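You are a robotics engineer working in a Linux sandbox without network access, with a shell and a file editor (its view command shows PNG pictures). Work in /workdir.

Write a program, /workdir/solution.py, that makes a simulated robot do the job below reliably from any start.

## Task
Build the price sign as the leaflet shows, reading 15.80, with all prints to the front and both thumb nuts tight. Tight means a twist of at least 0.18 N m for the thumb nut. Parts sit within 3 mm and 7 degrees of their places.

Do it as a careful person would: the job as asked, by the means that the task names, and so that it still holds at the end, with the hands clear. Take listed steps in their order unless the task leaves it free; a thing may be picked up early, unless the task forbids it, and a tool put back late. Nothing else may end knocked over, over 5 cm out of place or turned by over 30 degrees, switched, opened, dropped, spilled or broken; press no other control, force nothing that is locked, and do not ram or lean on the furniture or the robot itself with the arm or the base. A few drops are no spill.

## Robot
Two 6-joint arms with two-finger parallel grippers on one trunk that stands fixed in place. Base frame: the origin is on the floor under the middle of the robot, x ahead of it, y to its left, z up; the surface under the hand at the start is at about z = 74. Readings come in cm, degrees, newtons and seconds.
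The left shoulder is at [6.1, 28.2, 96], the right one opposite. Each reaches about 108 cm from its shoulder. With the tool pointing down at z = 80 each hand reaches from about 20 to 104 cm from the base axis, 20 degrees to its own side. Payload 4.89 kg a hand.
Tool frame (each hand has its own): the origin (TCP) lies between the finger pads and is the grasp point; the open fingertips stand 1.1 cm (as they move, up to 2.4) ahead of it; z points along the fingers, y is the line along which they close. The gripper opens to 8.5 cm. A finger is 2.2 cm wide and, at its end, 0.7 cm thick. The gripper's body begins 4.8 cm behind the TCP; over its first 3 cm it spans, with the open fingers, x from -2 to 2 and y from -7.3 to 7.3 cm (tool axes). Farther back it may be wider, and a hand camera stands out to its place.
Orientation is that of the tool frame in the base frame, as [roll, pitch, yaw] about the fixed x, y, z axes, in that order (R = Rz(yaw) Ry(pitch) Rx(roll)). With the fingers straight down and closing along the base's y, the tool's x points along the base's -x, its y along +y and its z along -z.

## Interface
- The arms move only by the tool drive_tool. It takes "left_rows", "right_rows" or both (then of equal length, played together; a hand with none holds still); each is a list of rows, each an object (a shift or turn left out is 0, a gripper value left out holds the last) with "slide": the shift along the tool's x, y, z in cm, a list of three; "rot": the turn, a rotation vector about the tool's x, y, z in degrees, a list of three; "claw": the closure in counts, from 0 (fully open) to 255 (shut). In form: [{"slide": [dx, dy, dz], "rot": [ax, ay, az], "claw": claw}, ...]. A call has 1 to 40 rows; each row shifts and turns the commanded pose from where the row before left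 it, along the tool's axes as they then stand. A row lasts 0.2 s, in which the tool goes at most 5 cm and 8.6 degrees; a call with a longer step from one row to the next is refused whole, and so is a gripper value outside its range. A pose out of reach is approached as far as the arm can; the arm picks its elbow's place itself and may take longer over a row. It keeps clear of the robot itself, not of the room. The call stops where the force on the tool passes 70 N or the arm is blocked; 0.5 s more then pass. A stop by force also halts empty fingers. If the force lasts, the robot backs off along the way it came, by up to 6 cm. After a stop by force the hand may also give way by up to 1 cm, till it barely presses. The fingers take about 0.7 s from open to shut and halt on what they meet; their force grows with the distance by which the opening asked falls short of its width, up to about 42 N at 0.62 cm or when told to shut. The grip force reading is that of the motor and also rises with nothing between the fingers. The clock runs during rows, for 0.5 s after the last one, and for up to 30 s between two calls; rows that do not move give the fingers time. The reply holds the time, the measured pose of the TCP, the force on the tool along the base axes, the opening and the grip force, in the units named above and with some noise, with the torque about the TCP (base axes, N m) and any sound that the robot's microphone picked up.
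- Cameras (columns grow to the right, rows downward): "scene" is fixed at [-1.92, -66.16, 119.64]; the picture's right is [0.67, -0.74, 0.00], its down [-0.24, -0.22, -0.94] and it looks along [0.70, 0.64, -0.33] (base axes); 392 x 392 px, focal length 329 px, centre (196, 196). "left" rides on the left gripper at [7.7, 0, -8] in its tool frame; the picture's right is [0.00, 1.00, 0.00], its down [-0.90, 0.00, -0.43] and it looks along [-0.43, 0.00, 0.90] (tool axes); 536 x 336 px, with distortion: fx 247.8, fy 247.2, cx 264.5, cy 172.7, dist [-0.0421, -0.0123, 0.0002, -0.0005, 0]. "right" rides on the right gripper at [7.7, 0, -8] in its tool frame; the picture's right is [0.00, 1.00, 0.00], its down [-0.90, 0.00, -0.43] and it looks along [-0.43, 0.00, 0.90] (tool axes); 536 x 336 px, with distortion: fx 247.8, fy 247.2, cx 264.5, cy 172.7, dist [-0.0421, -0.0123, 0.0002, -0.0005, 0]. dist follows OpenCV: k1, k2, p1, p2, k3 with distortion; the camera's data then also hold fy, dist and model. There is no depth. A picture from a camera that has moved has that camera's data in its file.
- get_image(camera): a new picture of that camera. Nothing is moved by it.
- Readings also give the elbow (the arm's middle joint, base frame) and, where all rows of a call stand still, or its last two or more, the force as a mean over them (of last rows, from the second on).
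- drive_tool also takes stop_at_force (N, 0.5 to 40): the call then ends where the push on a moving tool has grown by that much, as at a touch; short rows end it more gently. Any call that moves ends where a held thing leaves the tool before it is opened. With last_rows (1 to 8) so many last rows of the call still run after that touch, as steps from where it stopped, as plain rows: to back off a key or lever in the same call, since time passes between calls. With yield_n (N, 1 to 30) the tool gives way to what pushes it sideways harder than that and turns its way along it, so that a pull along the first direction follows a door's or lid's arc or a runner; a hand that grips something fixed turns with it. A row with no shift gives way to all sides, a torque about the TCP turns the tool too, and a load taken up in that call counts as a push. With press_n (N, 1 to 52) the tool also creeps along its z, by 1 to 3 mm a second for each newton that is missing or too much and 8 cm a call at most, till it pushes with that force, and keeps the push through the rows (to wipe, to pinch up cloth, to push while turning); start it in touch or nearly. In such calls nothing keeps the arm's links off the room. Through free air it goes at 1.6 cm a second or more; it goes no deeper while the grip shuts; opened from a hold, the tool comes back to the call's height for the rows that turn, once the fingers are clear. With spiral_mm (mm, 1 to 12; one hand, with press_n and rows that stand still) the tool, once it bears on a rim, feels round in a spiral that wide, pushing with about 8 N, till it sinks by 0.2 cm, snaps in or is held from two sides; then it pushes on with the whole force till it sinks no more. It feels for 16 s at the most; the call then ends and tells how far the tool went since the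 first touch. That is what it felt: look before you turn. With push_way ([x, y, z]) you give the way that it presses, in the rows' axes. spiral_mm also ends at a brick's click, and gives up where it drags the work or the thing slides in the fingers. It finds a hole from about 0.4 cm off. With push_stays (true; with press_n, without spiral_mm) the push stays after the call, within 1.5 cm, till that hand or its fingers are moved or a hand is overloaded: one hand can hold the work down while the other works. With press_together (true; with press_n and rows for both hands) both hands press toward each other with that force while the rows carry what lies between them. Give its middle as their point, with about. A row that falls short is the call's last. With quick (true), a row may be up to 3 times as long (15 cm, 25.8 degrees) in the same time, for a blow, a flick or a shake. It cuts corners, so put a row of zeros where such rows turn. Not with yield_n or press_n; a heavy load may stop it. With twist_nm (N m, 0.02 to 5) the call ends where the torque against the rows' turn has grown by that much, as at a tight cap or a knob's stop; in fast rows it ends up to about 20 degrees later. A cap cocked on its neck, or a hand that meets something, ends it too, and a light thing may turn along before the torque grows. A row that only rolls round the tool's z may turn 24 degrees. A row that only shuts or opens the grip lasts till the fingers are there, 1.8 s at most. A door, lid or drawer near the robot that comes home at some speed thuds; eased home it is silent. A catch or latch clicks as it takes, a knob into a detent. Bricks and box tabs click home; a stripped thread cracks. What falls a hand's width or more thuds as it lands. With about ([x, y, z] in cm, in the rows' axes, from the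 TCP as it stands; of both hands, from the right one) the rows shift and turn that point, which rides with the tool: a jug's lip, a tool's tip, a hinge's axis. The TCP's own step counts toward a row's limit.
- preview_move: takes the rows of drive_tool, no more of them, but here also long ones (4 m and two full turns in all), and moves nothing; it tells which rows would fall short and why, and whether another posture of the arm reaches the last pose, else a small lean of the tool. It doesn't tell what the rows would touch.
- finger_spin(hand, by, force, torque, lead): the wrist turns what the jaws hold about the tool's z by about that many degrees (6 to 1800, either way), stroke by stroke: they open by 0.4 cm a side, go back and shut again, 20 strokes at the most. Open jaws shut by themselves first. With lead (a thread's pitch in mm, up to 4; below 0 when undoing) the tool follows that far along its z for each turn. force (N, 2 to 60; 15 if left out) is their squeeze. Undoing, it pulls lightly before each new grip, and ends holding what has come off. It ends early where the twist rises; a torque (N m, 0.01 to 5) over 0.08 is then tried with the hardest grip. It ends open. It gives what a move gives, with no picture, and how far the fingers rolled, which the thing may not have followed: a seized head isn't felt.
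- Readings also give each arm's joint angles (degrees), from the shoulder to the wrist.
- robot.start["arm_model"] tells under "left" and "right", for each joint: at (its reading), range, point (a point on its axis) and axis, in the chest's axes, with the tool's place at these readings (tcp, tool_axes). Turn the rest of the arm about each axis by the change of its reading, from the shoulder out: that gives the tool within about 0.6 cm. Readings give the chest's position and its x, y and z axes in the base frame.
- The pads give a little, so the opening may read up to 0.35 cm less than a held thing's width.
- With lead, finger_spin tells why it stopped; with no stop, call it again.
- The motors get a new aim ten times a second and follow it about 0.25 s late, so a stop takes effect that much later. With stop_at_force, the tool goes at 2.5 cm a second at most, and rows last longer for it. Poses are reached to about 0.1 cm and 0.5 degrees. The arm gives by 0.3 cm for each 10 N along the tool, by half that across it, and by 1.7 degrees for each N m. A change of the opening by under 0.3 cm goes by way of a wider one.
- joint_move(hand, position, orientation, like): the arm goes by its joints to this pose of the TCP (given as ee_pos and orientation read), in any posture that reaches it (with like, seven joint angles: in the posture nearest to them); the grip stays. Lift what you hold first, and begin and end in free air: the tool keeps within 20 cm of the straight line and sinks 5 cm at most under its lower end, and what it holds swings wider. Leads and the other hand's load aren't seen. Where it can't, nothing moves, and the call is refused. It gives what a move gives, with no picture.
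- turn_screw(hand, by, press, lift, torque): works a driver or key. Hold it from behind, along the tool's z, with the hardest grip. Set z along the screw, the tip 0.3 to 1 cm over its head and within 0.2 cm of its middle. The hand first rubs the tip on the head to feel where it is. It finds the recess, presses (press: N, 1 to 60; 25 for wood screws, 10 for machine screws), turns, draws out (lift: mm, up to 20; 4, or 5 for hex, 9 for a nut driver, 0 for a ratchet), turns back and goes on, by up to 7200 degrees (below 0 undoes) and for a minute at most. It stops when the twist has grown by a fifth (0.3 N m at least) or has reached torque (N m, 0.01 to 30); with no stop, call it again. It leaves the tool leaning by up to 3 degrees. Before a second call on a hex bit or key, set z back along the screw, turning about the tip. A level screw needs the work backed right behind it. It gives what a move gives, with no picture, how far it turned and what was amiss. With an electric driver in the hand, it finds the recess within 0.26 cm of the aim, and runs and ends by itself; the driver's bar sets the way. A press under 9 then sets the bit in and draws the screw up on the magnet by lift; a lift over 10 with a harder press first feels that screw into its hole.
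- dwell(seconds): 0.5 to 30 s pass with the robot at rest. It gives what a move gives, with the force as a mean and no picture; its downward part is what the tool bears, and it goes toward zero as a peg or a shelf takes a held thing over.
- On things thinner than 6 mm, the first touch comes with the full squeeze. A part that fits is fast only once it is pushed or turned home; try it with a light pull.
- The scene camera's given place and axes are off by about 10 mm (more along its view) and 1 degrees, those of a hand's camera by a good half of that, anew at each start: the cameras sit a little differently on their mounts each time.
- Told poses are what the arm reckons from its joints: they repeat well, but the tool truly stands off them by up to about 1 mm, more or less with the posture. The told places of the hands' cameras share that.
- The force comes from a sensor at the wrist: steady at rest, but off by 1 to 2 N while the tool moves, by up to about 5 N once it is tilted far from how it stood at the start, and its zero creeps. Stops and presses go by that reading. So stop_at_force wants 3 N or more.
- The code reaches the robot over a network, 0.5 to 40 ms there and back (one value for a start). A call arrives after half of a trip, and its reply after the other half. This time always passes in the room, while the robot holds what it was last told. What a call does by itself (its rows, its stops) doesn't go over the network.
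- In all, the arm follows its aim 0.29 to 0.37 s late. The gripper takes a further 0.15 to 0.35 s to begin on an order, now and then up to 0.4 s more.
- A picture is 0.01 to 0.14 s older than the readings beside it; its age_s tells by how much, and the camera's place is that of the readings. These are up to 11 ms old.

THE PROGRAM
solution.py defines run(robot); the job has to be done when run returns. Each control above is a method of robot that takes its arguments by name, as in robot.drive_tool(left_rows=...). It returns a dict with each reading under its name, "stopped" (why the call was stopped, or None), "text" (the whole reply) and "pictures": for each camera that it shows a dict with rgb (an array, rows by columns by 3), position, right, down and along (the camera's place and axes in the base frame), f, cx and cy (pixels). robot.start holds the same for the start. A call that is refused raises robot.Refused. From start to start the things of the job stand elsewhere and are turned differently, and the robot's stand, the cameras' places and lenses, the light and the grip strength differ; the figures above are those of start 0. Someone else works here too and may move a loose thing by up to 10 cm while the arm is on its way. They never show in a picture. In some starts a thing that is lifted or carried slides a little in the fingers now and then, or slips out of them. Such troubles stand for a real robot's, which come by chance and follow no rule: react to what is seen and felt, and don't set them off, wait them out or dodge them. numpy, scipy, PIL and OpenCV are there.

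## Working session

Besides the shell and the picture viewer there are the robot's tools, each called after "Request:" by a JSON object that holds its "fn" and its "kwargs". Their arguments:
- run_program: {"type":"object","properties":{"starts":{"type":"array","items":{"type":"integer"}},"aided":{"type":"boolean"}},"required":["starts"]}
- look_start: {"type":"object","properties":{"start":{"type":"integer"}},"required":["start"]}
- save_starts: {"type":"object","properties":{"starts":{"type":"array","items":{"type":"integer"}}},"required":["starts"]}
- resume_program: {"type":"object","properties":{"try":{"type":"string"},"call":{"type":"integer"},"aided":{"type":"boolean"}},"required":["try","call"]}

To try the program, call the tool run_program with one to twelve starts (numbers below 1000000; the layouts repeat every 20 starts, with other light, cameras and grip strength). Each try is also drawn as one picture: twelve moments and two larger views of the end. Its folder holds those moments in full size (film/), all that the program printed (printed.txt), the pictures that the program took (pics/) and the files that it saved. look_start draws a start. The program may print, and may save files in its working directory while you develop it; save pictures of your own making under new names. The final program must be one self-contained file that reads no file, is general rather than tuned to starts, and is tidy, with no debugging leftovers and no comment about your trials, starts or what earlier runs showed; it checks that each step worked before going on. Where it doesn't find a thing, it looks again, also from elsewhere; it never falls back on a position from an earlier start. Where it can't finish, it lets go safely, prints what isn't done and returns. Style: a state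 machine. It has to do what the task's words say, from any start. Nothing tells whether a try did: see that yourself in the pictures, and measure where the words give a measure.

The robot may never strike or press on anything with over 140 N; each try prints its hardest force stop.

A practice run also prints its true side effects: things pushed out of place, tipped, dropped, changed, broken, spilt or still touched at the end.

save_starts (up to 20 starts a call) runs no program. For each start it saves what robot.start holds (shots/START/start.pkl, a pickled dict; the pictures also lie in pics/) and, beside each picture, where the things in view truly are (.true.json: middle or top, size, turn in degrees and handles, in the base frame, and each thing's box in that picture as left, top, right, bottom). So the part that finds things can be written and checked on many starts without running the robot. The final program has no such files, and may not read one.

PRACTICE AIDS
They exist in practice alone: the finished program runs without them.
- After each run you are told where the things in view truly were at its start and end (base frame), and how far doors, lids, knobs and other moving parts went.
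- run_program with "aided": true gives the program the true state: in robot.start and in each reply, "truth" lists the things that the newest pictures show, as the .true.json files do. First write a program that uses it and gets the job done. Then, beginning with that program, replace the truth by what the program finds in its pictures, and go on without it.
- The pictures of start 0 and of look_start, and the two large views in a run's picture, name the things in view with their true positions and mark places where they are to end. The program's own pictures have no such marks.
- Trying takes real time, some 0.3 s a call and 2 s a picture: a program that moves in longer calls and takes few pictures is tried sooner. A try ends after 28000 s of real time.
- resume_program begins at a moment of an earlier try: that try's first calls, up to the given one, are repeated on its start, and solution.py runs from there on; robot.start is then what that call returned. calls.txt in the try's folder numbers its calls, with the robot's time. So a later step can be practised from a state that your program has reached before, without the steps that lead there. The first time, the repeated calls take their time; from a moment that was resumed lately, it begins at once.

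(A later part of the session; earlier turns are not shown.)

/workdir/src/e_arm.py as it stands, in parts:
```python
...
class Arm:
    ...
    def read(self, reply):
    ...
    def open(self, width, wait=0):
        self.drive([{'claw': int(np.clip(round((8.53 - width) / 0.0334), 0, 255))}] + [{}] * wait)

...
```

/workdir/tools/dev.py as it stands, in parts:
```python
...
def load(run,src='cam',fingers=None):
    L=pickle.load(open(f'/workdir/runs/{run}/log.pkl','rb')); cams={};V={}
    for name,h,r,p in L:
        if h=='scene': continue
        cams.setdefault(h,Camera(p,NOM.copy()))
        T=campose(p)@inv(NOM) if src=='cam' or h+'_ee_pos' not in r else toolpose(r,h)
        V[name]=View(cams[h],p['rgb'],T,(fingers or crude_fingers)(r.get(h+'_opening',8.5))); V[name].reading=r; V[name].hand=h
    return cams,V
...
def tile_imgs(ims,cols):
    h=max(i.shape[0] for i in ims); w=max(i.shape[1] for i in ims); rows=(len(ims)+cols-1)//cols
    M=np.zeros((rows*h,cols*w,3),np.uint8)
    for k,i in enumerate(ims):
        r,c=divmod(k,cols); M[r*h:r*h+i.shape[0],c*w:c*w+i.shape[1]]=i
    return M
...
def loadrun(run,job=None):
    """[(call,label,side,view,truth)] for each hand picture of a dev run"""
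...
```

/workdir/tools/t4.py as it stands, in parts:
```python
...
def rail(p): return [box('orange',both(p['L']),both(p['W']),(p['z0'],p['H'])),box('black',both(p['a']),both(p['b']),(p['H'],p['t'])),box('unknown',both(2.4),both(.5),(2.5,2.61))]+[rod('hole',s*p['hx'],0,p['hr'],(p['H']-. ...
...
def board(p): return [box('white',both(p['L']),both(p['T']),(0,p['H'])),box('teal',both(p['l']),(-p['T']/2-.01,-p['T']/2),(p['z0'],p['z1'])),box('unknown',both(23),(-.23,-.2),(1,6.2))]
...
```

Request:
{"fn": "run_program", "kwargs": {"starts": [60,61,62,63,64,65,66,67,54,55,56,57], "aided": true}}

```text
start 60: the program ran to its end; ended at 747 s after 401 calls; force stops 0; side effects: none; picture: runs/023_start60/film.png
truly, at the start (base frame, cm): sign base middle [70.8, -1.8, 76.2], turned -88.0 degrees; number one tile middle [55.7, 26.4, 78.3], turned -75.0 degrees; number five tile middle [73.9, 18.9, 78.3], turned -91.0 degrees; decimal point tile middle [57.5, 20.0, 78.3], turned -75.0 degrees; number eight tile middle [74.4, 38.6, 78.3], turned -91.0 degrees; number zero tile middle [54.0, 32.8, 78.3], turned -75.0 degrees; unit tile middle [74.3, 32.0, 78.3], turned -91.0 degrees; grooved post middle [65.4, -35.3, 84.0], turned -103.0 degrees; grooved post middle [63.9, -42.2, 84.0], turned 77.0 degrees; middle bar middle [54.1, -4.4, 74.7], turned 111.0 degrees; name board middle [84.3, -31.1, 78.4], turned -87.0 degrees; top rail middle [80.1, 5.6, 75.3], turned -88.0 degrees; offer star middle [86.4, 24.2, 79.2], turned -97.0 degrees; thumb nut middle [54.8, -20.9, 74.8], turned -142.0 degrees; thumb nut middle [76.8, -21.3, 74.8], turned -175.0 degrees; number six tile middle [52.2, 39.1, 78.3], turned -75.0 degrees
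truly, at the end (base frame, cm): sign base middle [70.8, -1.8, 76.2], turned -88.0 degrees; number one tile middle [70.3, 8.1, 79.1], turned -88.0 degrees; number five tile middle [70.5, 4.0, 79.1], turned -88.0 degrees; decimal point tile middle [70.6, 0.8, 79.1], turned -88.0 degrees; number eight tile middle [70.8, -2.4, 79.1], turned -88.0 degrees; number zero tile middle [70.9, -6.5, 79.1], turned -88.0 degrees; unit tile middle [71.1, -11.0, 79.1], turned -88.0 degrees; grooved post middle [70.2, 11.5, 84.8], turned -88.0 degrees; grooved post middle [71.3, -15.1, 84.8], turned 92.0 degrees; middle bar middle [70.7, -1.8, 83.5], turned 92.0 degrees; name board middle [70.7, -1.8, 87.8], turned -88.0 degrees; top rail middle [80.1, 5.6, 75.3], turned -88.0 degrees; offer star middle [86.4, 24.2, 79.2], turned -97.0 degrees; thumb nut middle [54.8, -20.9, 74.8], turned -142.0 degrees; thumb nut middle [76.8, -21.3, 74.8], turned -175.0 degrees; number six tile middle [52.2, 39.1, 78.3], turned -75.0 degrees
grasp: the fingers did not close on the bar
find: the bar is not where it was
carry: the base is not where it was
carry: the base is not where it was
carry: the base is not where it was
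carry: the base is not where it was
carry: the base is not where it was
carry: the base is not where it was
carry: the base is not where it was
carry: the base is not where it was
step 10 calls 401 pictures 120 real 611 own 44 clock 747.5

start 61: the program ran to its end; ended at 1117 s after 438 calls; force stops 0; side effects: none; picture: runs/023_start61/film.png
truly, at the start (base frame, cm): sign base middle [64.1, -3.5, 76.2], turned -92.0 degrees; number one tile middle [45.8, 21.0, 78.3], turned -106.0 degrees; number five tile middle [64.2, 25.4, 78.3], turned -106.0 degrees; decimal point tile middle [44.0, 14.6, 78.3], turned -106.0 degrees; number eight tile middle [69.5, 44.5, 78.3], turned -106.0 degrees; number zero tile middle [47.6, 27.3, 78.3], turned -106.0 degrees; unit tile middle [67.8, 38.1, 78.3], turned -106.0 degrees; grooved post middle [54.9, -35.1, 84.0], turned -79.0 degrees; grooved post middle [56.3, -42.0, 84.0], turned 101.0 degrees; middle bar middle [49.5, -3.8, 74.7], turned 104.0 degrees; name board middle [69.7, -34.5, 78.4], turned -99.0 degrees; top rail middle [77.2, 6.2, 75.3], turned 111.0 degrees; offer star middle [80.4, 32.4, 79.2], turned -60.0 degrees; thumb nut middle [50.8, -21.9, 74.8], turned -37.0 degrees; thumb nut middle [60.8, -26.9, 74.8], turned -116.0 degrees; number three tile middle [66.0, 31.8, 78.3], turned -106.0 degrees
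truly, at the end (base frame, cm): sign base middle [64.1, -3.5, 76.2], turned -92.0 degrees; number one tile middle [64.5, 6.3, 79.1], turned -92.0 degrees; number five tile middle [64.3, 2.2, 79.1], turned -93.0 degrees; decimal point tile middle [64.2, -0.9, 79.1], turned -92.0 degrees; number eight tile middle [64.1, -4.2, 79.1], turned -92.0 degrees; number zero tile middle [63.9, -8.3, 79.1], turned -92.0 degrees; unit tile middle [63.7, -12.8, 79.1], turned -92.0 degrees; grooved post middle [64.7, 9.7, 84.8], turned -94.0 degrees; grooved post middle [63.6, -16.8, 84.8], turned 86.0 degrees; middle bar middle [64.1, -3.6, 83.5], turned 88.0 degrees; name board middle [64.2, -3.5, 87.8], turned -92.0 degrees; top rail middle [64.1, -3.5, 92.9], turned 88.0 degrees; offer star middle [63.8, -3.5, 97.2], turned -92.0 degrees; thumb nut middle [64.7, 9.7, 93.6], turned 13.0 degrees; thumb nut middle [63.6, -16.8, 93.6], turned -65.0 degrees; number six tile middle [49.4, 33.7, 78.3], turned -106.0 degrees
EVENT 393 carry nut carried: post  err -0.04 0.39 0.00 yaw -3.5 tilt 0 [75.6, 94.0] open 2.43
EVENT 393 carry nut carried: nut  err 0.04 -0.39 0.00 yaw 0.0 tilt 0 [92.8, 94.4] open 2.43
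EVENT 412 verify nut verify: post  err 0.06 0.39 0.00 yaw -2.5 tilt 0 [75.6, 94.0] open 3.92
EVENT 412 verify nut verify: nut  err -0.06 -0.39 0.00 yaw 0.0 tilt 0 [92.8, 94.4] open 3.92
EVENT 437 verify star verify: star  err 0.02 -0.31 0.00 yaw 0.0 tilt 6 [92.8, 101.6] open 1.79
step 14 calls 438 pictures 119 real 973 own 41 clock 1116.6

start 62: the program ran to its end; ended at 1070 s after 421 calls; force stops 0; side effects: none; picture: runs/023_start62/film.png
truly, at the start (base frame, cm): sign base middle [59.4, -0.4, 76.2], turned -97.0 degrees; number one tile middle [57.3, 32.7, 78.3], turned -90.0 degrees; number five tile middle [64.9, 22.3, 78.3], turned -90.0 degrees; decimal point tile middle [57.2, 26.1, 78.3], turned -90.0 degrees; number eight tile middle [64.8, 42.1, 78.3], turned -90.0 degrees; number zero tile middle [57.3, 39.3, 78.3], turned -90.0 degrees; unit tile middle [64.9, 35.5, 78.3], turned -90.0 degrees; grooved post middle [57.4, -31.6, 84.0], turned -98.0 degrees; grooved post middle [56.5, -38.5, 84.0], turned 82.0 degrees; middle bar middle [47.1, -15.3, 74.7], turned -101.0 degrees; name board middle [80.7, -29.1, 78.4], turned -100.0 degrees; top rail middle [71.1, 0.4, 75.3], turned -94.0 degrees; offer star middle [83.0, 18.0, 79.2], turned -95.0 degrees; thumb nut middle [61.6, -22.4, 74.8], turned 124.0 degrees; thumb nut middle [78.9, -12.1, 74.8], turned 10.0 degrees; number six tile middle [57.3, 45.9, 78.3], turned -90.0 degrees
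truly, at the end (base frame, cm): sign base middle [59.4, -0.4, 76.2], turned -97.0 degrees; number one tile middle [60.5, 9.4, 79.1], turned -97.0 degrees; number five tile middle [60.1, 5.3, 79.1], turned -97.0 degrees; decimal point tile middle [59.6, 2.1, 79.1], turned -96.0 degrees; number eight tile middle [59.3, -1.0, 79.1], turned -97.0 degrees; number zero tile middle [58.7, -5.1, 79.1], turned -97.0 degrees; unit tile middle [58.2, -9.6, 79.1], turned -97.0 degrees; grooved post middle [61.0, 12.8, 84.8], turned -99.0 degrees; grooved post middle [57.8, -13.6, 84.8], turned 81.0 degrees; middle bar middle [59.4, -0.4, 83.5], turned -97.0 degrees; name board middle [59.4, -0.4, 87.8], turned -97.0 degrees; top rail middle [59.5, -0.3, 92.9], turned -97.0 degrees; offer star middle [59.4, -0.4, 97.2], turned -97.0 degrees; thumb nut middle [57.8, -13.6, 93.6], turned 124.0 degrees; thumb nut middle [61.0, 12.8, 93.6], turned 62.0 degrees; number six tile middle [57.3, 45.9, 78.3], turned -90.0 degrees
step 14 calls 421 pictures 118 real 903 own 40 clock 1069.9

start 63: the program ran to its end; ended at 112 s after 61 calls; force stops 0; side effects: none; picture: runs/023_start63/film.png
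truly, at the start (base frame, cm): sign base middle [59.7, 0.3, 76.2], turned -91.0 degrees; number one tile middle [45.1, 28.6, 78.3], turned -91.0 degrees; number five tile middle [63.3, 24.3, 78.3], turned -85.0 degrees; decimal point tile middle [45.0, 22.0, 78.3], turned -91.0 degrees; number eight tile middle [61.7, 44.0, 78.3], turned -85.0 degrees; number zero tile middle [45.3, 35.2, 78.3], turned -91.0 degrees; unit tile middle [62.3, 37.5, 78.3], turned -85.0 degrees; grooved post middle [51.5, -34.4, 84.0], turned -102.0 degrees; grooved post middle [50.1, -41.3, 84.0], turned 78.0 degrees; middle bar middle [42.0, -15.7, 74.7], turned 43.0 degrees; name board middle [76.2, -34.2, 78.4], turned -101.0 degrees; top rail middle [76.4, 2.2, 75.3], turned 70.0 degrees; offer star middle [86.8, 24.9, 79.2], turned -105.0 degrees; thumb nut middle [58.8, -24.6, 74.8], turned -100.0 degrees; thumb nut middle [65.0, -22.8, 74.8], turned -45.0 degrees; number three tile middle [62.8, 30.9, 78.3], turned -85.0 degrees
truly, at the end (base frame, cm): sign base middle [59.7, 0.3, 76.2], turned -91.0 degrees; number one tile middle [60.1, 9.7, 79.3], turned -92.0 degrees; number five tile middle [63.3, 24.3, 78.3], turned -85.0 degrees; decimal point tile middle [45.0, 22.0, 78.3], turned -91.0 degrees; number eight tile middle [61.7, 44.0, 78.3], turned -85.0 degrees; number zero tile middle [45.3, 35.2, 78.3], turned -91.0 degrees; unit tile middle [62.3, 37.5, 78.3], turned -85.0 degrees; grooved post middle [51.5, -34.4, 84.0], turned -102.0 degrees; grooved post middle [50.1, -41.3, 84.0], turned 78.0 degrees; middle bar middle [42.0, -15.7, 74.7], turned 43.0 degrees; name board middle [76.2, -34.2, 78.4], turned -101.0 degrees; top rail middle [76.4, 2.2, 75.3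], turned 70.0 degrees; offer star middle [86.8, 24.9, 79.2], turned -105.0 degrees; thumb nut middle [58.8, -24.6, 74.8], turned -100.0 degrees; thumb nut middle [65.0, -22.8, 74.8], turned -45.0 degrees; number six tile middle [45.5, 41.8, 78.3], turned -91.0 degrees
HEARD 57 insert 1 ['heard: thud']
insert: the part slipped out of the fingers
DROP 1 from [ 59.92  10.1   83.54   0.    -0.1  -91.2 ] to [60.1, 9.7, 79.3] yaw -92.0 tilt 11 [75.6, 83.1]
step 0 calls 61 pictures 25 real 107 own 29 clock 112.0

start 64: the program ran to its end; ended at 111 s after 59 calls; force stops 0; side effects: none; picture: runs/023_start64/film.png
truly, at the start (base frame, cm): sign base middle [46.3, -9.8, 76.2], turned 110.0 degrees; number one tile middle [65.4, 31.9, 78.3], turned -71.0 degrees; number five tile middle [80.2, 23.6, 78.3], turned -75.0 degrees; decimal point tile middle [67.5, 25.6, 78.3], turned -71.0 degrees; number eight tile middle [75.2, 42.8, 78.3], turned -75.0 degrees; number zero tile middle [63.3, 38.2, 78.3], turned -71.0 degrees; unit tile middle [77.0, 36.4, 78.3], turned -75.0 degrees; grooved post middle [70.6, -34.3, 84.0], turned -117.0 degrees; grooved post middle [67.4, -40.5, 84.0], turned 63.0 degrees; middle bar middle [61.7, 12.3, 74.7], turned 167.0 degrees; name board middle [90.1, -29.9, 78.4], turned -83.0 degrees; top rail middle [79.2, 2.5, 75.3], turned -167.0 degrees; offer star middle [88.4, 26.9, 79.2], turned -76.0 degrees; thumb nut middle [69.9, -7.8, 74.8], turned -25.0 degrees; thumb nut middle [71.3, -14.4, 74.8], turned -53.0 degrees; number six tile middle [61.1, 44.4, 78.3], turned -71.0 degrees
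truly, at the end (base frame, cm): sign base middle [46.3, -9.8, 76.2], turned 110.0 degrees; number one tile middle [57.6, 19.7, 74.4], turned -159.0 degrees; number five tile middle [80.2, 23.6, 78.3], turned -75.0 degrees; decimal point tile middle [67.5, 25.6, 78.3], turned -71.0 degrees; number eight tile middle [75.2, 42.8, 78.3], turned -75.0 degrees; number zero tile middle [63.3, 38.2, 78.3], turned -71.0 degrees; unit tile middle [77.0, 36.4, 78.3], turned -75.0 degrees; grooved post middle [70.6, -34.3, 84.0], turned -117.0 degrees; grooved post middle [67.4, -40.5, 84.0], turned 63.0 degrees; middle bar middle [61.7, 12.2, 74.7], turned 167.0 degrees; name board middle [90.1, -29.9, 78.4], turned -83.0 degrees; top rail middle [79.2, 2.5, 75.3], turned -167.0 degrees; offer star middle [88.4, 26.9, 79.2], turned -76.0 degrees; thumb nut middle [69.9, -7.8, 74.8], turned -25.0 degrees; thumb nut middle [71.3, -14.4, 74.8], turned -53.0 degrees
carry: the part slipped out of the fingers
DROP 1 from [  56.75    3.6    83.81    0.1     0.   -170.6 ] to [57.6, 19.7, 74.4] yaw -159.0 tilt 90 [74.0, 74.9]
step 0 calls 59 pictures 24 real 108 own 31 clock 110.6

start 65: the program ran to its end; ended at 706 s after 376 calls; force stops 0; side effects: none; picture: runs/023_start65/film.png
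truly, at the start (base frame, cm): sign base middle [67.5, -1.2, 76.2], turned -83.0 degrees; number one tile middle [51.9, 30.0, 78.3], turned -59.0 degrees; number five tile middle [66.8, 21.9, 78.3], turned -98.0 degrees; decimal point tile middle [55.3, 24.3, 78.3], turned -59.0 degrees; number eight tile middle [69.4, 41.5, 78.3], turned -98.0 degrees; number zero tile middle [48.6, 35.7, 78.3], turned -59.0 degrees; unit tile middle [68.5, 35.0, 78.3], turned -98.0 degrees; grooved post middle [67.2, -37.9, 84.0], turned -114.0 degrees; grooved post middle [64.3, -44.3, 84.0], turned 66.0 degrees; middle bar middle [44.8, 0.2, 74.7], turned -165.0 degrees; name board middle [82.2, -34.0, 78.4], turned -97.0 degrees; top rail middle [79.0, -1.1, 75.3], turned 82.0 degrees; offer star middle [80.4, 27.4, 79.2], turned -124.0 degrees; thumb nut middle [54.7, -16.7, 74.8], turned -156.0 degrees; thumb nut middle [61.2, -24.7, 74.8], turned -103.0 degrees; number six tile middle [45.2, 41.3, 78.3], turned -59.0 degrees
truly, at the end (base frame, cm): sign base middle [67.5, -1.2, 76.2], turned -83.0 degrees; number one tile middle [66.3, 8.6, 79.1], turned -83.0 degrees; number five tile middle [66.8, 4.5, 79.1], turned -84.0 degrees; decimal point tile middle [67.2, 1.4, 79.1], turned -83.0 degrees; number eight tile middle [67.6, -1.8, 79.1], turned -83.0 degrees; number zero tile middle [68.1, -5.9, 79.1], turned -83.0 degrees; unit tile middle [68.6, -10.4, 79.1], turned -83.0 degrees; grooved post middle [65.9, 12.0, 84.8], turned -82.0 degrees; grooved post middle [69.1, -14.4, 84.8], turned 97.0 degrees; middle bar middle [67.5, -1.1, 83.5], turned -83.0 degrees; name board middle [67.6, -1.2, 87.8], turned -83.0 degrees; top rail middle [78.9, -1.0, 75.3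], turned 82.0 degrees; offer star middle [80.4, 27.4, 79.2], turned -124.0 degrees; thumb nut middle [54.7, -16.7, 74.8], turned -156.0 degrees; thumb nut middle [61.2, -24.7, 74.8], turned -103.0 degrees; number six tile middle [45.2, 41.3, 78.3], turned -59.0 degrees
carry: the base is not where it was
carry: the base is not where it was
carry: the base is not where it was
carry: the base is not where it was
carry: the base is not where it was
carry: the base is not where it was
carry: the base is not where it was
carry: the base is not where it was
step 10 calls 376 pictures 115 real 581 own 46 clock 705.5

start 66: the program ran to its end; ended at 852 s after 379 calls; force stops 0; side effects: none; picture: runs/023_start66/film.png
truly, at the start (base frame, cm): sign base middle [63.0, 4.1, 76.2], turned -82.0 degrees; number one tile middle [44.9, 34.4, 78.3], turned -115.0 degrees; number five tile middle [59.7, 29.5, 78.3], turned -106.0 degrees; decimal point tile middle [42.1, 28.5, 78.3], turned -115.0 degrees; number eight tile middle [65.2, 48.5, 78.3], turned -106.0 degrees; number zero tile middle [47.7, 40.4, 78.3], turned -115.0 degrees; unit tile middle [63.4, 42.2, 78.3], turned -106.0 degrees; grooved post middle [39.2, -19.5, 84.0], turned -84.0 degrees; grooved post middle [39.9, -26.5, 84.0], turned 96.0 degrees; middle bar middle [43.8, 3.9, 74.7], turned 138.0 degrees; name board middle [73.2, -31.0, 78.4], turned -105.0 degrees; top rail middle [76.1, 12.4, 75.3], turned -83.0 degrees; offer star middle [76.7, 36.5, 79.2], turned -57.0 degrees; thumb nut middle [55.8, -22.5, 74.8], turned 48.0 degrees; thumb nut middle [56.5, -16.7, 74.8], turned -71.0 degrees; number six tile middle [50.5, 46.4, 78.3], turned -115.0 degrees
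truly, at the end (base frame, cm): sign base middle [63.0, 4.1, 76.2], turned -82.0 degrees; number one tile middle [61.6, 13.9, 79.1], turned -82.0 degrees; number five tile middle [62.1, 9.9, 79.1], turned -83.0 degrees; decimal point tile middle [62.6, 6.6, 79.1], turned -82.0 degrees; number eight tile middle [63.1, 3.6, 79.1], turned -82.0 degrees; number zero tile middle [63.7, -0.6, 79.1], turned -82.0 degrees; unit tile middle [64.4, -5.1, 79.1], turned -82.0 degrees; grooved post middle [61.1, 17.3, 84.8], turned -84.0 degrees; grooved post middle [64.9, -9.1, 84.8], turned 98.0 degrees; middle bar middle [63.0, 4.1, 83.5], turned 98.0 degrees; name board middle [63.0, 4.1, 87.8], turned -82.0 degrees; top rail middle [63.0, 4.2, 92.9], turned -81.0 degrees; offer star middle [76.7, 36.5, 79.2], turned -57.0 degrees; thumb nut middle [53.9, -29.4, 75.0], turned 165.0 degrees; thumb nut middle [61.1, 17.3, 93.6], turned -60.0 degrees; number six tile middle [50.5, 46.4, 78.3], turned -115.0 degrees
EVENT 105 carry . carried: . held err -0.03 -0.10 -0.24 yaw -0.2 tilt 0 [86.0, 93.0] open 0.82
carry: the part slipped out of the fingers
DROP nut from [ 55.93 -22.62  93.46   0.2    0.1   -0.6 ] to [53.9, -29.4, 75.0] yaw 165.0 tilt 42 [73.3, 76.8]
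step 12 calls 379 pictures 108 real 721 own 38 clock 852.1

start 67: the program ran to its end; ended at 1129 s after 425 calls; force stops 0; side effects: none; picture: runs/023_start67/film.png
truly, at the start (base frame, cm): sign base middle [61.3, 7.3, 76.2], turned -90.0 degrees; number one tile middle [41.6, 30.1, 78.3], turned -91.0 degrees; number five tile middle [65.4, 31.4, 78.3], turned -87.0 degrees; decimal point tile middle [41.5, 23.5, 78.3], turned -91.0 degrees; number eight tile middle [64.4, 51.1, 78.3], turned -87.0 degrees; number zero tile middle [41.7, 36.7, 78.3], turned -91.0 degrees; unit tile middle [64.8, 44.5, 78.3], turned -87.0 degrees; grooved post middle [44.6, -26.3, 84.0], turned -67.0 degrees; grooved post middle [47.3, -32.8, 84.0], turned 113.0 degrees; middle bar middle [43.6, 5.8, 74.7], turned -63.0 degrees; name board middle [77.9, -25.9, 78.4], turned -91.0 degrees; top rail middle [76.8, 16.3, 75.3], turned -68.0 degrees; offer star middle [80.5, 39.8, 79.2], turned -89.0 degrees; thumb nut middle [71.5, -3.4, 74.8], turned 21.0 degrees; thumb nut middle [79.3, -8.3, 74.8], turned 30.0 degrees; number six tile middle [41.8, 43.3, 78.3], turned -91.0 degrees
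truly, at the end (base frame, cm): sign base middle [61.3, 7.3, 76.2], turned -90.0 degrees; number one tile middle [61.2, 17.2, 79.1], turned -90.0 degrees; number five tile middle [61.2, 13.1, 79.1], turned -90.0 degrees; decimal point tile middle [61.2, 9.9, 79.1], turned -90.0 degrees; number eight tile middle [61.3, 6.7, 79.1], turned -89.0 degrees; number zero tile middle [61.3, 2.6, 79.1], turned -89.0 degrees; unit tile middle [61.3, -1.9, 79.1], turned -89.0 degrees; grooved post middle [61.2, 20.6, 84.8], turned -91.0 degrees; grooved post middle [61.3, -6.0, 84.8], turned 88.0 degrees; middle bar middle [61.3, 7.3, 83.5], turned -89.0 degrees; name board middle [61.3, 7.3, 87.8], turned -90.0 degrees; top rail middle [61.4, 7.3, 92.9], turned -90.0 degrees; offer star middle [61.3, 7.3, 97.2], turned -89.0 degrees; thumb nut middle [61.2, 20.6, 93.6], turned 25.0 degrees; thumb nut middle [61.3, -6.0, 93.6], turned 86.0 degrees; number six tile middle [41.8, 43.3, 78.3], turned -91.0 degrees
step 14 calls 425 pictures 118 real 954 own 45 clock 1129.3

start 54: the program ran to its end; ended at 1235 s after 504 calls; force stops 0; side effects: none; picture: runs/023_start54/film.png
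truly, at the start (base frame, cm): sign base middle [66.6, -0.2, 76.2], turned -90.0 degrees; number one tile middle [58.2, 28.8, 78.3], turned -85.0 degrees; number five tile middle [67.8, 25.7, 78.3], turned -87.0 degrees; decimal point tile middle [58.8, 22.2, 78.3], turned -85.0 degrees; number eight tile middle [66.7, 45.5, 78.3], turned -87.0 degrees; number zero tile middle [57.6, 35.4, 78.3], turned -85.0 degrees; unit tile middle [67.1, 38.9, 78.3], turned -87.0 degrees; grooved post middle [56.5, -37.2, 84.0], turned -103.0 degrees; grooved post middle [54.9, -44.0, 84.0], turned 77.0 degrees; middle bar middle [52.3, -6.0, 74.7], turned -121.0 degrees; name board middle [78.9, -31.7, 78.4], turned -82.0 degrees; top rail middle [78.4, -2.3, 75.3], turned -91.0 degrees; offer star middle [77.5, 29.2, 79.2], turned -102.0 degrees; thumb nut middle [37.7, -17.6, 74.8], turned 50.0 degrees; thumb nut middle [69.2, -25.1, 74.8], turned 116.0 degrees; number six tile middle [57.1, 41.9, 78.3], turned -85.0 degrees
truly, at the end (base frame, cm): sign base middle [66.6, -0.2, 76.2], turned -90.0 degrees; number one tile middle [66.5, 9.6, 79.1], turned -89.0 degrees; number five tile middle [66.5, 5.5, 79.1], turned -90.0 degrees; decimal point tile middle [66.5, 2.4, 79.1], turned -89.0 degrees; number eight tile middle [66.5, -0.8, 79.1], turned -89.0 degrees; number zero tile middle [66.5, -5.0, 79.1], turned -89.0 degrees; unit tile middle [66.6, -9.5, 79.1], turned -89.0 degrees; grooved post middle [66.5, 13.1, 84.8], turned -92.0 degrees; grooved post middle [66.6, -13.5, 84.8], turned 88.0 degrees; middle bar middle [66.6, -0.2, 83.5], turned -90.0 degrees; name board middle [66.6, -0.2, 87.8], turned -90.0 degrees; top rail middle [66.6, -0.2, 92.9],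 turned -89.0 degrees; offer star middle [66.6, -0.2, 97.2], turned -89.0 degrees; thumb nut middle [66.6, -13.5, 93.6], turned 63.0 degrees; thumb nut middle [66.5, 13.1, 93.6], turned 159.0 degrees; number six tile middle [57.1, 41.9, 78.3], turned -85.0 degrees
EVENT 432 verify nut verify: post  err 0.00 0.37 0.00 yaw -1.0 tilt 0 [75.6, 94.0] open 3.91
EVENT 437 approach nut above: nut  err 5.53 3.39 0.00 yaw 0.0 tilt 0 [74.0, 75.6] open 4.9
approach: the nut is not where it was
step 14 calls 504 pictures 128 real 1045 own 45 clock 1235.4

start 55: the program ran to its end; ended at 528 s after 294 calls; force stops 0; side effects: none; picture: runs/023_start55/film.png
truly, at the start (base frame, cm): sign base middle [57.1, 7.7, 76.2], turned -81.0 degrees; number one tile middle [36.9, 29.4, 78.3], turned -112.0 degrees; number five tile middle [64.0, 33.4, 78.3], turned -92.0 degrees; decimal point tile middle [34.4, 23.2, 78.3], turned -112.0 degrees; number eight tile middle [64.8, 53.2, 78.3], turned -92.0 degrees; number zero tile middle [39.4, 35.5, 78.3], turned -112.0 degrees; unit tile middle [64.6, 46.6, 78.3], turned -92.0 degrees; grooved post middle [47.9, -29.2, 84.0], turned -53.0 degrees; grooved post middle [52.1, -34.8, 84.0], turned 127.0 degrees; middle bar middle [36.5, 3.5, 74.7], turned -84.0 degrees; name board middle [73.1, -24.6, 78.4], turned -71.0 degrees; top rail middle [73.4, 8.1, 75.3], turned 66.0 degrees; offer star middle [77.6, 37.6, 79.2], turned -75.0 degrees; thumb nut middle [43.0, -1.3, 74.8], turned -33.0 degrees; thumb nut middle [53.9, -11.9, 74.8], turned -166.0 degrees; number six tile middle [41.8, 41.6, 78.3], turned -112.0 degrees
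truly, at the end (base frame, cm): sign base middle [57.1, 7.7, 76.2], turned -81.0 degrees; number one tile middle [55.5, 17.5, 79.1], turned -81.0 degrees; number five tile middle [56.1, 13.4, 79.1], turned -82.0 degrees; decimal point tile middle [56.6, 10.3, 79.1], turned -81.0 degrees; number eight tile middle [57.1, 7.1, 79.1], turned -81.0 degrees; number zero tile middle [57.8, 3.0, 79.1], turned -81.0 degrees; unit tile middle [58.5, -1.4, 79.1], turned -81.0 degrees; grooved post middle [55.0, 20.8, 84.8], turned -81.0 degrees; grooved post middle [59.1, -5.5, 84.8], turned 99.0 degrees; middle bar middle [57.1, 7.6, 83.5], turned -81.0 degrees; name board middle [66.2, -27.3, 74.2], turned -78.0 degrees; top rail middle [73.4, 8.1, 75.3], turned 66.0 degrees; offer star middle [77.6, 37.6, 79.2], turned -75.0 degrees; thumb nut middle [43.0, -1.3, 74.8], turned -33.0 degrees; thumb nut middle [53.9, -11.9, 74.8], turned -166.0 degrees; number six tile middle [41.8, 41.6, 78.3], turned -112.0 degrees
EVENT 161 insert 0 inserted: 0 held err 0.02 0.02 -0.39 yaw -0.1 tilt 0 [75.6, 82.6] open 0.87
EVENT 182 carry unit carried: unit held err -0.01 -0.03 -0.33 yaw -0.3 tilt 1 [86.0, 93.0] open 0.81
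EVENT 289 grasp board lifted: board held err 0.59 -0.02 0.04 yaw 0.3 tilt 0 [77.8, 85.0] open 0.41
carry: the part slipped out of the fingers
DROP board from [ 72.83 -23.99  94.75   0.1   -0.3  -71.4 ] to [66.2, -27.3, 74.2] yaw -78.0 tilt 90 [74.0, 74.4]
step 9 calls 294 pictures 87 real 451 own 38 clock 528.4

start 56: the program ran to its end; ended at 741 s after 387 calls; force stops 0; side effects: none; picture: runs/023_start56/film.png
truly, at the start (base frame, cm): sign base middle [63.5, 4.0, 76.2], turned -92.0 degrees; number one tile middle [38.9, 27.9, 78.3], turned -111.0 degrees; number five tile middle [60.8, 27.9, 78.3], turned -87.0 degrees; decimal point tile middle [36.6, 21.8, 78.3], turned -111.0 degrees; number eight tile middle [59.8, 47.6, 78.3], turned -87.0 degrees; number zero tile middle [41.2, 34.1, 78.3], turned -111.0 degrees; unit tile middle [60.2, 41.0, 78.3], turned -87.0 degrees; grooved post middle [48.6, -26.3, 84.0], turned -95.0 degrees; grooved post middle [48.0, -33.3, 84.0], turned 85.0 degrees; middle bar middle [43.3, 2.8, 74.7], turned 27.0 degrees; name board middle [66.6, -29.0, 78.4], turned -83.0 degrees; top rail middle [73.4, 10.5, 75.3], turned 94.0 degrees; offer star middle [74.1, 31.9, 79.2], turned -104.0 degrees; thumb nut middle [37.0, -7.7, 74.8], turned 57.0 degrees; thumb nut middle [47.2, -19.4, 74.8], turned 47.0 degrees; number six tile middle [43.6, 40.3, 78.3], turned -111.0 degrees
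truly, at the end (base frame, cm): sign base middle [63.5, 4.0, 76.2], turned -92.0 degrees; number one tile middle [63.8, 13.9, 79.1], turned -92.0 degrees; number five tile middle [63.6, 9.8, 79.1], turned -93.0 degrees; decimal point tile middle [63.5, 6.5, 79.1], turned -92.0 degrees; number eight tile middle [63.4, 3.4, 79.1], turned -92.0 degrees; number zero tile middle [63.3, -0.8, 79.1], turned -92.0 degrees; unit tile middle [63.1, -5.3, 79.1], turned -92.0 degrees; grooved post middle [64.0, 17.2, 84.8], turned -92.0 degrees; grooved post middle [63.0, -9.3, 84.8], turned 88.0 degrees; middle bar middle [63.5, 4.0, 83.5], turned 88.0 degrees; name board middle [63.5, 4.0, 87.8], turned -92.0 degrees; top rail middle [73.4, 10.5, 75.3], turned 94.0 degrees; thumb nut middle [37.0, -7.7, 74.8], turned 57.0 degrees; thumb nut middle [47.2, -19.4, 74.8], turned 47.0 degrees; number six tile middle [43.6, 40.3, 78.3], turned -111.0 degrees; near tile holder middle [40.1, 31.0, 75.0], turned -111.0 degrees
EVENT 77 grasp 5 lifted: 5 held err -0.21 -0.03 -0.51 yaw -0.6 tilt 10 [77.0, 84.5] open 0.93
EVENT 79 carry 5 carried: 5 held err -0.20 0.01 -0.47 yaw -0.2 tilt 10 [85.5, 93.0] open 0.87
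insert: the left arm was stopped: stopped in row 5 (left hand): the force on the tool changed by as much as was asked; the commanded pose now lies on the row's line, as far along as the tool got
EVENT 94 approach 5 above: 5  err -0.81 -0.05 0.00 yaw -0.3 tilt 0 [74.8, 81.8] open 3.19
carry: the base is not where it was
carry: the base is not where it was
carry: the base is not where it was
carry: the base is not where it was
carry: the base is not where it was
carry: the base is not where it was
carry: the base is not where it was
carry: the base is not where it was
step 10 calls 387 pictures 120 real 598 own 44 clock 741.2

start 57: the program ran to its end; ended at 1142 s after 594 calls; force stops 0; side effects: none; picture: runs/023_start57/film.png
truly, at the start (base frame, cm): sign base middle [47.5, 4.5, 76.2], turned 177.0 degrees; number one tile middle [51.1, 25.1, 78.3], turned -62.0 degrees; number five tile middle [69.0, 16.8, 78.3], turned -90.0 degrees; decimal point tile middle [54.2, 19.3, 78.3], turned -62.0 degrees; number eight tile middle [68.9, 36.6, 78.3], turned -90.0 degrees; number zero tile middle [48.1, 31.0, 78.3], turned -62.0 degrees; unit tile middle [69.0, 30.0, 78.3], turned -90.0 degrees; grooved post middle [58.6, -33.8, 84.0], turned -80.0 degrees; grooved post middle [59.8, -40.7, 84.0], turned 100.0 degrees; middle bar middle [43.7, -17.6, 74.7], turned 96.0 degrees; name board middle [82.8, -30.4, 78.4], turned -94.0 degrees; top rail middle [77.3, -1.8, 75.3], turned 62.0 degrees; offer star middle [79.1, 30.0, 79.2], turned -105.0 degrees; thumb nut middle [61.7, -20.8, 74.8], turned -107.0 degrees; thumb nut middle [65.0, -27.1, 74.8], turned -46.0 degrees; number six tile middle [45.0, 36.8, 78.3], turned -62.0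 degrees
truly, at the end (base frame, cm): sign base middle [47.5, 4.5, 76.2], turned 177.0 degrees; number one tile middle [57.3, 4.0, 79.1], turned 177.0 degrees; number five tile middle [53.2, 4.3, 79.1], turned 177.0 degrees; decimal point tile middle [50.1, 4.4, 79.1], turned 177.0 degrees; number eight tile middle [46.8, 4.5, 79.1], turned 177.0 degrees; number zero tile middle [42.7, 4.7, 79.1], turned 177.0 degrees; unit tile middle [38.2, 4.9, 79.1], turned 177.0 degrees; grooved post middle [61.0, 3.9, 84.8], turned 177.0 degrees; grooved post middle [33.9, 5.1, 84.8], turned -3.0 degrees; middle bar middle [47.8, 4.6, 83.4], turned -3.0 degrees; name board middle [47.5, 4.5, 87.7], turned 177.0 degrees; top rail middle [77.2, -1.8, 75.3], turned 62.0 degrees; offer star middle [79.1, 30.0, 79.2], turned -105.0 degrees; thumb nut middle [61.7, -20.8, 74.8], turned -107.0 degrees; thumb nut middle [65.0, -27.1, 74.8], turned -46.0 degrees; number six tile middle [45.1, 36.9, 78.3], turned -62.0 degrees
EVENT 109 carry . carried: . held err 0.05 0.00 -0.25 yaw -0.4 tilt 0 [86.0, 93.0] open 0.79
EVENT 267 insert bar inserted: post  err -0.41 -0.04 0.00 yaw -0.3 tilt 2 [75.6, 94.1] open 1.82
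insert: the rail does not go in
insert: the rail does not go in
insert: the rail does not go in
insert: the rail does not go in
EVENT 518 carry rail carried: bar  err -0.38 -0.13 -0.10 yaw -0.2 tilt 1 [82.6, 84.3] open 2.41
EVENT 527 insert rail inserted: bar  err -0.39 -0.03 -0.10 yaw -0.2 tilt 1 [82.6, 84.3] open 2.41
EVENT 527 insert rail inserted: rail held err 0.07 0.02 -0.23 yaw -0.4 tilt 0 [94.0, 96.6] open 2.41
EVENT 535 insert rail inserted: bar  err -0.38 -0.13 -0.10 yaw -0.2 tilt 1 [82.6, 84.3] open 2.41
insert: the rail does not go in
carry: the base is not where it was
carry: the base is not where it was
carry: the base is not where it was
step 10 calls 594 pictures 145 real 914 own 49 clock 1141.7
```

```bash
cd /workdir; cat > tools/calls.py <<'E'
import pickle,sys,numpy as np
np.set_printoptions(precision=2,suppress=True,linewidth=200)
L=pickle.load(open(f'/workdir/runs/{sys.argv[1]}/log.pkl','rb')); a,b=int(sys.argv[2]),int(sys.argv[3])
for n,name,lab,k,r,t in L:
    if a<=n<=b:
        if name=='get_image': print(n,lab,'image'); continue
        h='left' if 'left_rows' in k or k.get('hand')=='left' else 'right'
        rows=k.get(h+'_rows',[]); claw=[x['claw'] for x in rows if 'claw' in x]
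        print(n,lab,h[0],len(rows),claw or '',{x:y for x,y in k.items() if 'rows' not in x} or '','t',r['clock'],r[h+'_ee_pos'],r[h+'_orientation'],'F',r[h+'_ft_force'],'o',r[h+'_opening'],r[h+'_gripper_force'],(r['stopped'] or '')[:75])
E
python tools/calls.py 023_start63 50 58; python tools/calls.py 023_start64 50 57;  python tools/calls.py 023_start66 372 377; python tools/calls.py 023_start55 286 292
```

```text
50 grasp 1 l 3  {'stop_at_force': 8} t 93.5 [45.21, 28.65, 83.32] [180.0, 0.1, 88.8] F [0.8, 0.0, 0.3] o 2.19 0.0 
51 grasp 1 l 5  {'stop_at_force': 8} t 95.2 [45.24, 28.67, 81.79] [180.0, 0.1, 88.8] F [0.7, -0.2, 0.0] o 2.19 0.1 
52 grasp 1 l 1 [255]  t 96.6 [45.24, 28.67, 81.8] [180.0, 0.1, 88.8] F [0.1, -0.4, 0.0] o 0.92 23.7 
53 grasp 1 l 6  {'stop_at_force': 12} t 98.5 [45.21, 28.66, 84.77] [180.0, 0.1, 88.8] F [0.0, 0.0, -0.8] o 0.88 23.9 
54 grasp 1 image
55 carry 1 l 10   t 101.2 [59.84, 10.18, 93.27] [-179.9, 0.1, 88.7] F [0.3, -0.1, 0.0] o 0.88 23.6 
56 carry 1 image
57 insert 1 l 8  {'stop_at_force': 8} t 103.2 [59.92, 10.15, 90.54] [180.0, 0.1, 88.8] F [0.5, 0.0, -0.6] o 0.0 19.7 stopped in row 4 (left hand): the held thing left the tool; the commanded p
58 recover 1 l 1 [160]  t 104.7 [59.92, 10.15, 90.55] [180.0, 0.1, 88.8] F [0.4, 0.2, -0.4] o 3.2 0.1 
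50 grasp 1 l 3  {'stop_at_force': 8} t 93.2 [65.44, 31.92, 83.25] [-179.9, -0.2, -71.8] F [-0.9, -0.3, 0.4] o 2.2 0.1 
51 grasp 1 l 5  {'stop_at_force': 8} t 94.8 [65.44, 31.93, 81.75] [-179.9, -0.2, -71.8] F [-0.6, -0.2, 0.8] o 2.2 0.0 
52 grasp 1 l 1 [255]  t 96.2 [65.43, 31.93, 81.75] [-180.0, -0.2, -71.8] F [-1.2, -1.1, 0.7] o 0.88 34.7 
53 grasp 1 l 6  {'stop_at_force': 12} t 98.0 [65.42, 31.99, 84.74] [-180.0, -0.2, -71.8] F [-0.5, -1.3, -1.3] o 0.88 34.7 
54 grasp 1 image
55 carry 1 l 26   t 101.9 [56.72, 3.61, 90.71] [-179.9, 0.0, -170.6] F [-0.4, -0.5, 0.4] o 0.0 26.4 stopped in row 17 (left hand): the held thing left the tool; the commanded 
56 recover 1 l 1 [160]  t 103.3 [56.73, 3.67, 90.69] [-179.9, 0.0, -170.6] F [-0.4, -0.6, -0.2] o 3.2 0.1 
57 recover 1 l 6  {'stop_at_force': 30} t 107.1 [56.7, 3.7, 98.72] [-179.9, 0.0, -170.6] F [0.4, -1.2, -0.9] o 3.2 0.0 
372 grasp nut r 1 [255]  t 839.5 [55.74, -22.48, 76.67] [179.9, -0.2, 179.5] F [0.7, 0.5, 1.8] o 2.61 31.9 
373 grasp nut r 6  {'stop_at_force': 12} t 841.3 [55.78, -22.49, 79.73] [179.9, -0.1, 179.5] F [0.6, 0.8, 0.4] o 2.61 32.1 
374 grasp nut image
375 carry nut r 26   t 843.7 [55.93, -22.63, 96.13] [179.8, -0.1, 179.4] F [0.9, 0.1, 0.2] o 0.0 24.2 stopped in row 7 (right hand): the held thing left the tool; the commanded 
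376 recover nut r 1 [107]  t 845.3 [55.76, -22.55, 96.28] [179.8, 0.1, 179.5] F [0.7, -0.1, 0.7] o 4.91 0.2 
377 recover nut r 6  {'stop_at_force': 30} t 849.1 [55.73, -22.54, 104.26] [179.8, 0.1, 179.5] F [0.4, 0.0, 0.5] o 4.91 0.0 
286 grasp board r 1   t 514.5 [72.85, -24.09, 82.03] [179.9, -0.2, -71.3] F [0.1, 0.7, -0.6] o 1.83 0.0 
287 grasp board r 1 [255]  t 515.7 [72.86, -24.08, 82.02] [179.9, -0.2, -71.3] F [0.2, 1.0, -0.3] o 0.41 33.0 
288 grasp board r 6  {'stop_at_force': 12} t 517.5 [72.85, -24.07, 84.98] [179.8, -0.2, -71.3] F [0.5, 1.0, -0.8] o 0.41 33.0 
289 grasp board image
290 carry board r 21   t 519.8 [72.82, -24.01, 101.98] [-179.9, -0.3, -71.4] F [0.1, 0.3, 0.8] o 0.0 27.2 stopped in row 7 (right hand): the held thing left the tool; the commanded 
291 recover board r 1 [172]  t 521.0 [72.82, -24.0, 101.94] [-179.8, -0.3, -71.3] F [0.9, 0.6, 0.2] o 2.81 0.1 
292 recover board r 6  {'stop_at_force': 30} t 524.8 [72.79, -24.02, 109.91] [-179.8, -0.3, -71.3] F [0.4, 0.8, -0.1] o 2.81 0.1 
```

```bash
cd /workdir; grep -A9 "carry rail" runs/023_start60/notes.txt | head -14 | cut -c1-200; grep -B1 -A8 "insert bar" runs/023_start57/notes.txt | cut -c1-200; grep -A5 "carry nut\|insert star" runs/023_start61/notes.txt | cut -c1-200; python tools/summ.py 023 | grep "verify\|stopped\|base"; grep -h "own" runs/023*/notes.txt | awk '{print $2}' | sort -n | head -12 | tr '\n' ' '; grep -h "confirm" runs/023*/notes.txt | awk '{print $2}' | sort -n | uniq -c | head -12 | tr '\n' ' '
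```

```text
[347] 649s carry rail
    confirm 0.0
    base 0.0 err 0.08 0.07 0.00 yaw -0.4 tilt 0
    SETBACK carry the base is not where it was
[349] 652s search rail
    search base True [(np.float64(0.67), array([ 70.82,  -1.72, -87.49])), (np.float64(0.22), array([ 70.4 ,  -1.79, -77.67])), (np.float64(0.17), array([ 67.05,  -3.31, -95.22]))] err 0.08 -0.03 0.00
[353] 657s carry rail
    confirm 0.0
    base 0.0 err 0.08 -0.03 0.00 yaw -0.5 tilt 0
    SETBACK carry the base is not where it was
[355] 662s search rail
    search base True [(np.float64(0.68), array([ 70.78,  -1.71, -87.54])), (np.float64(0.25), array([ 70.35,  -1.36, -80.49])), (np.float64(0.25), array([ 70.79,  -4.73, -79.03]))] err 0.09 0.02 0.00 
[359] 667s carry rail
    confirm 0.0
    base 1.0 err 0.09 -0.00 0.00 yaw -0.3 tilt 0
[260] 486s insert bar
    stopped stopped in row 20 (r [ 3.7 -0.2  1.5] [-0.04  0.21  0.04] [-0.15 -0.05 -0.3   0.1  -0.2   0.11]
    EVENT 267 insert bar inserted: post  err -0.41 -0.04 0.00 yaw -0.3 tilt 2 [75.6, 94.1] open 1.82
[270] 525s verify bar
    verify 0.99 [-0.53 -0.04 -0.01 -1.94  0.3  -0.08] err -0.21 -0.02 -0.10 yaw -0.3 tilt 1
    VERIFY FAILED
[273] 528s choose 
[273] 528s find board
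    found right 0.69 err 0.07 -0.05 0.00 yaw -0.1 tilt 0
[275] 533s approach board
    above ('right', 180, 0, 0) 3.68 0.69 0.7 err 0.08 -0.02 0.03 yaw -0.1 tilt 0
[349] 644s carry nut
    confirm 0.95
    base 1.0 err -0.06 -0.08 0.00 yaw -0.4 tilt 0
[351] 650s insert nut
    stopped stopped in row 26 (r [-0.3  0.4  0.5] [-0.12 -0.03  0.02] [-0.02  0.01  1.18 -0.1   0.1   0.09]
    stopped stopped in row 37 (r [-0.6  0.6  0.6] [-0.14 -0.07  0.05] [-0.    0.02 -0.02  0.3  -0.2   0.09]
--
[391] 877s carry nut
    confirm 0.92
    EVENT 393 carry nut carried: post  err -0.04 0.39 0.00 yaw -3.5 tilt 0 [75.6, 94.0] open 2.43
    EVENT 393 carry nut carried: nut  err 0.04 -0.39 0.00 yaw 0.0 tilt 0 [92.8, 94.4] open 2.43
    base 1.0 err -0.03 0.15 0.00 yaw -0.5 tilt 0
[393] 883s insert nut
    stopped stopped in row 32 (r [-0.9  1.7 -0.5] [-0.28  0.1   0.03] [-0.02  0.08  0.53  0.2   0.2   0.04]
[398] 894s tighten nut
    spin ['chest axes: [[1.0, 0.0, 0.0], [0.0, 1.0, 0.0], [0.0, 0.0, 1.0]]', 'fingers rolled: 1130.0', 'strokes: 7'] [  63.58  -16.8    95.87 -179.8    -0.2    38.5 ]
--
[427] 1092s insert star
    stopped stopped in row 39 (l [-0.4 -0.1  0.6] [ 0.06 -0.04  0.06] [ 0.01  0.03  0.    0.1  -0.1   0.01]
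[434] 1109s verify star
    EVENT 437 verify star verify: star  err 0.02 -0.31 0.00 yaw 0.0 tilt 6 [92.8, 101.6] open 1.79
    verify 0.71 [-0.01  0.09  0.07  5.88 -0.37  0.15] err 0.02 -0.31 0.00 yaw 0.0 tilt 6
    VERIFY FAILED
('base', 'bar') 10 min [ 1.   -0.16 -0.05  0.   -0.6 ] med [ 1.   -0.02  0.01  0.   -0.3 ] max [1.   0.12 0.1  0.   0.2 ]
('base', 'board') 9 min [ 1.   -0.1  -0.06  0.   -0.6 ] med [ 1.   -0.01  0.01  0.   -0.3 ] max [1.   0.08 0.07 0.   0.1 ]
('base', 'nut') 9 min [ 1.   -0.14 -0.13  0.   -1.  ] med [ 1.   -0.06  0.02  0.   -0.4 ] max [1.   0.05 0.15 0.   0.2 ]
('base', 'post') 20 min [ 1.   -0.09 -0.11  0.   -0.7 ] med [ 1.   -0.02  0.01  0.   -0.3 ] max [1.   0.12 0.13 0.   0.2 ]
('base', 'rail') 37 min [ 0.   -0.14 -0.09  0.   -0.7 ] med [ 0.    0.01 -0.01  0.   -0.2 ] max [1.   0.14 0.12 0.   0.9 ]
('base', 'star') 4 min [ 1.   -0.02 -0.01  0.   -0.7 ] med [ 1.    0.01  0.01  0.   -0.5 ] max [1.   0.02 0.09 0.   0.  ]
('base', 'tile') 62 min [ 1.   -0.12 -0.12  0.   -0.8 ] med [ 1.    0.    0.02  0.   -0.2 ] max [1.   0.15 0.14 0.   0.3 ]
('stopped', 'bar') 10 min [-0.15 -0.05 -0.3  -0.3  -0.2  -0.27] med [-0.02  0.02 -0.01  0.1  -0.05  0.01] max [0.05 0.07 0.08 0.2  0.6  0.33]
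('stopped', 'board') 9 min [-0.09 -0.06 -0.09 -0.3  -0.1  -0.17] med [-0.01  0.06 -0.02  0.    0.   -0.07] max [0.02 0.09 0.01 0.2  0.6  0.2 ]
('stopped', 'nut') 11 min [-0.04 -0.05 -0.02 -0.2  -0.21 -0.13] med [-0.01  0.01  0.56 -0.07  0.14  0.09] max [0.09 0.08 1.18 0.3  0.2  0.22]
('stopped', 'post') 20 min [-0.08 -0.05 -0.06 -0.2  -0.3  -0.27] med [0.   0.   0.01 0.05 0.   0.04] max [0.09 0.05 0.18 0.3  0.2  0.31]
('stopped', 'rail') 39 min [-0.1  -0.1  -0.05 -0.3  -0.2  -0.33] med [-0.02  0.    2.4   0.    0.   -0.03] max [0.06 0.08 2.64 0.2  0.5  0.28]
('stopped', 'star') 4 min [ 0.01  0.01 -0.05  0.   -0.1  -0.11] med [ 0.01  0.03 -0.01  0.1   0.05 -0.02] max [0.04 0.06 0.   0.2  0.3  0.01]
('stopped', 'tile') 73 min [-0.12 -0.11 -0.07 -0.3  -0.3  -0.34] med [-0.01  0.    0.01  0.    0.   -0.01] max [0.14 0.07 1.04 0.3  0.6  0.27]
('verify', 'bar') 10 min [ 0.24 -0.53 -0.04 -0.05 -1.94 -0.36 -0.08] med [ 0.56  0.01  0.04 -0.02  1.82  0.01  0.06] max [0.99 0.17 0.07 0.01 3.11 0.3  0.18]
('verify', 'board') 9 min [ 0.05 -0.6  -0.01 -0.02 -0.16 -0.13 -0.13] med [ 0.99  0.    0.   -0.01  0.05  0.01 -0.02] max [1.   0.   0.06 0.03 0.47 0.16 0.26]
('verify', 'nut') 9 min [ 0.84 -0.03 -0.09 -0.08 -1.66 -1.09 -0.02] med [ 0.87  0.    0.02  0.    0.88 -0.43  0.  ] max [ 0.96  0.01  0.04  0.02  2.   -0.24  0.04]
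('verify', 'post') 20 min [ 0.37 -0.07 -0.09 -0.02 -0.34 -0.39 -0.83] med [ 0.52 -0.02 -0.01  0.06 -0.02  0.07  0.04] max [0.88 0.05 0.06 0.16 0.23 0.4  0.32]
('verify', 'rail') 5 min [ 0.94 -0.01 -0.01 -0.01 -0.27 -0.27 -0.29] med [ 0.97  0.    0.02 -0.01  0.35  0.04  0.02] max [0.97 0.02 0.03 0.01 1.02 0.1  0.11]
('verify', 'star') 4 min [ 0.71 -0.02 -0.01 -0.01 -0.17 -0.37  0.08] med [ 0.86 -0.01  0.03  0.03  0.36 -0.12  0.11] max [0.95 0.02 0.09 0.07 5.88 0.09 0.47]
('verify', 'tile') 60 min [ 0.53 -0.13 -0.05 -0.12 -0.39 -0.47 -1.16] med [ 0.7  -0.02  0.01 -0.01  0.21  0.14  0.03] max [0.94 0.06 0.08 0.04 0.72 1.05 0.88]
0.31 0.32 0.36 0.36 0.37 0.38 0.38 0.4 0.4 0.41 0.41 0.41      27 0.0       1 0.54       1 0.56       1 0.62       1 0.63       1 0.71       1 0.73       1 0.78       2 0.8       2 0.81       1 0.82       1 0.83 
```

```bash
cd /workdir
cat > /tmp/v.py <<'E'
exec(open('/workdir/tools/dev.py').read())
ims=[]
for r in (63,64,66,55):
    f=sorted(glob.glob(f'runs/023_start{r}/pics/*.png'),key=lambda f:int(os.path.basename(f).split('_')[0]))[-1]; ims.append(cv2.imread(f))
V=loadrun('023_start60'); ims+= [cv2.imread([v for v in V if v.label==l][0].file) for l in ('carry rail','verify bar')]
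cv2.imwrite('v/a.png',tile_imgs(ims,3))
E
python /tmp/v.py; ls runs/023_start66/film
```

```text
00_0s.png
01_22s.png
02_66s.png
03_94s.png
04_143s.png
05_180s.png
06_252s.png
07_319s.png
08_443s.png
09_558s.png
10_785s.png
11_852s.png
```

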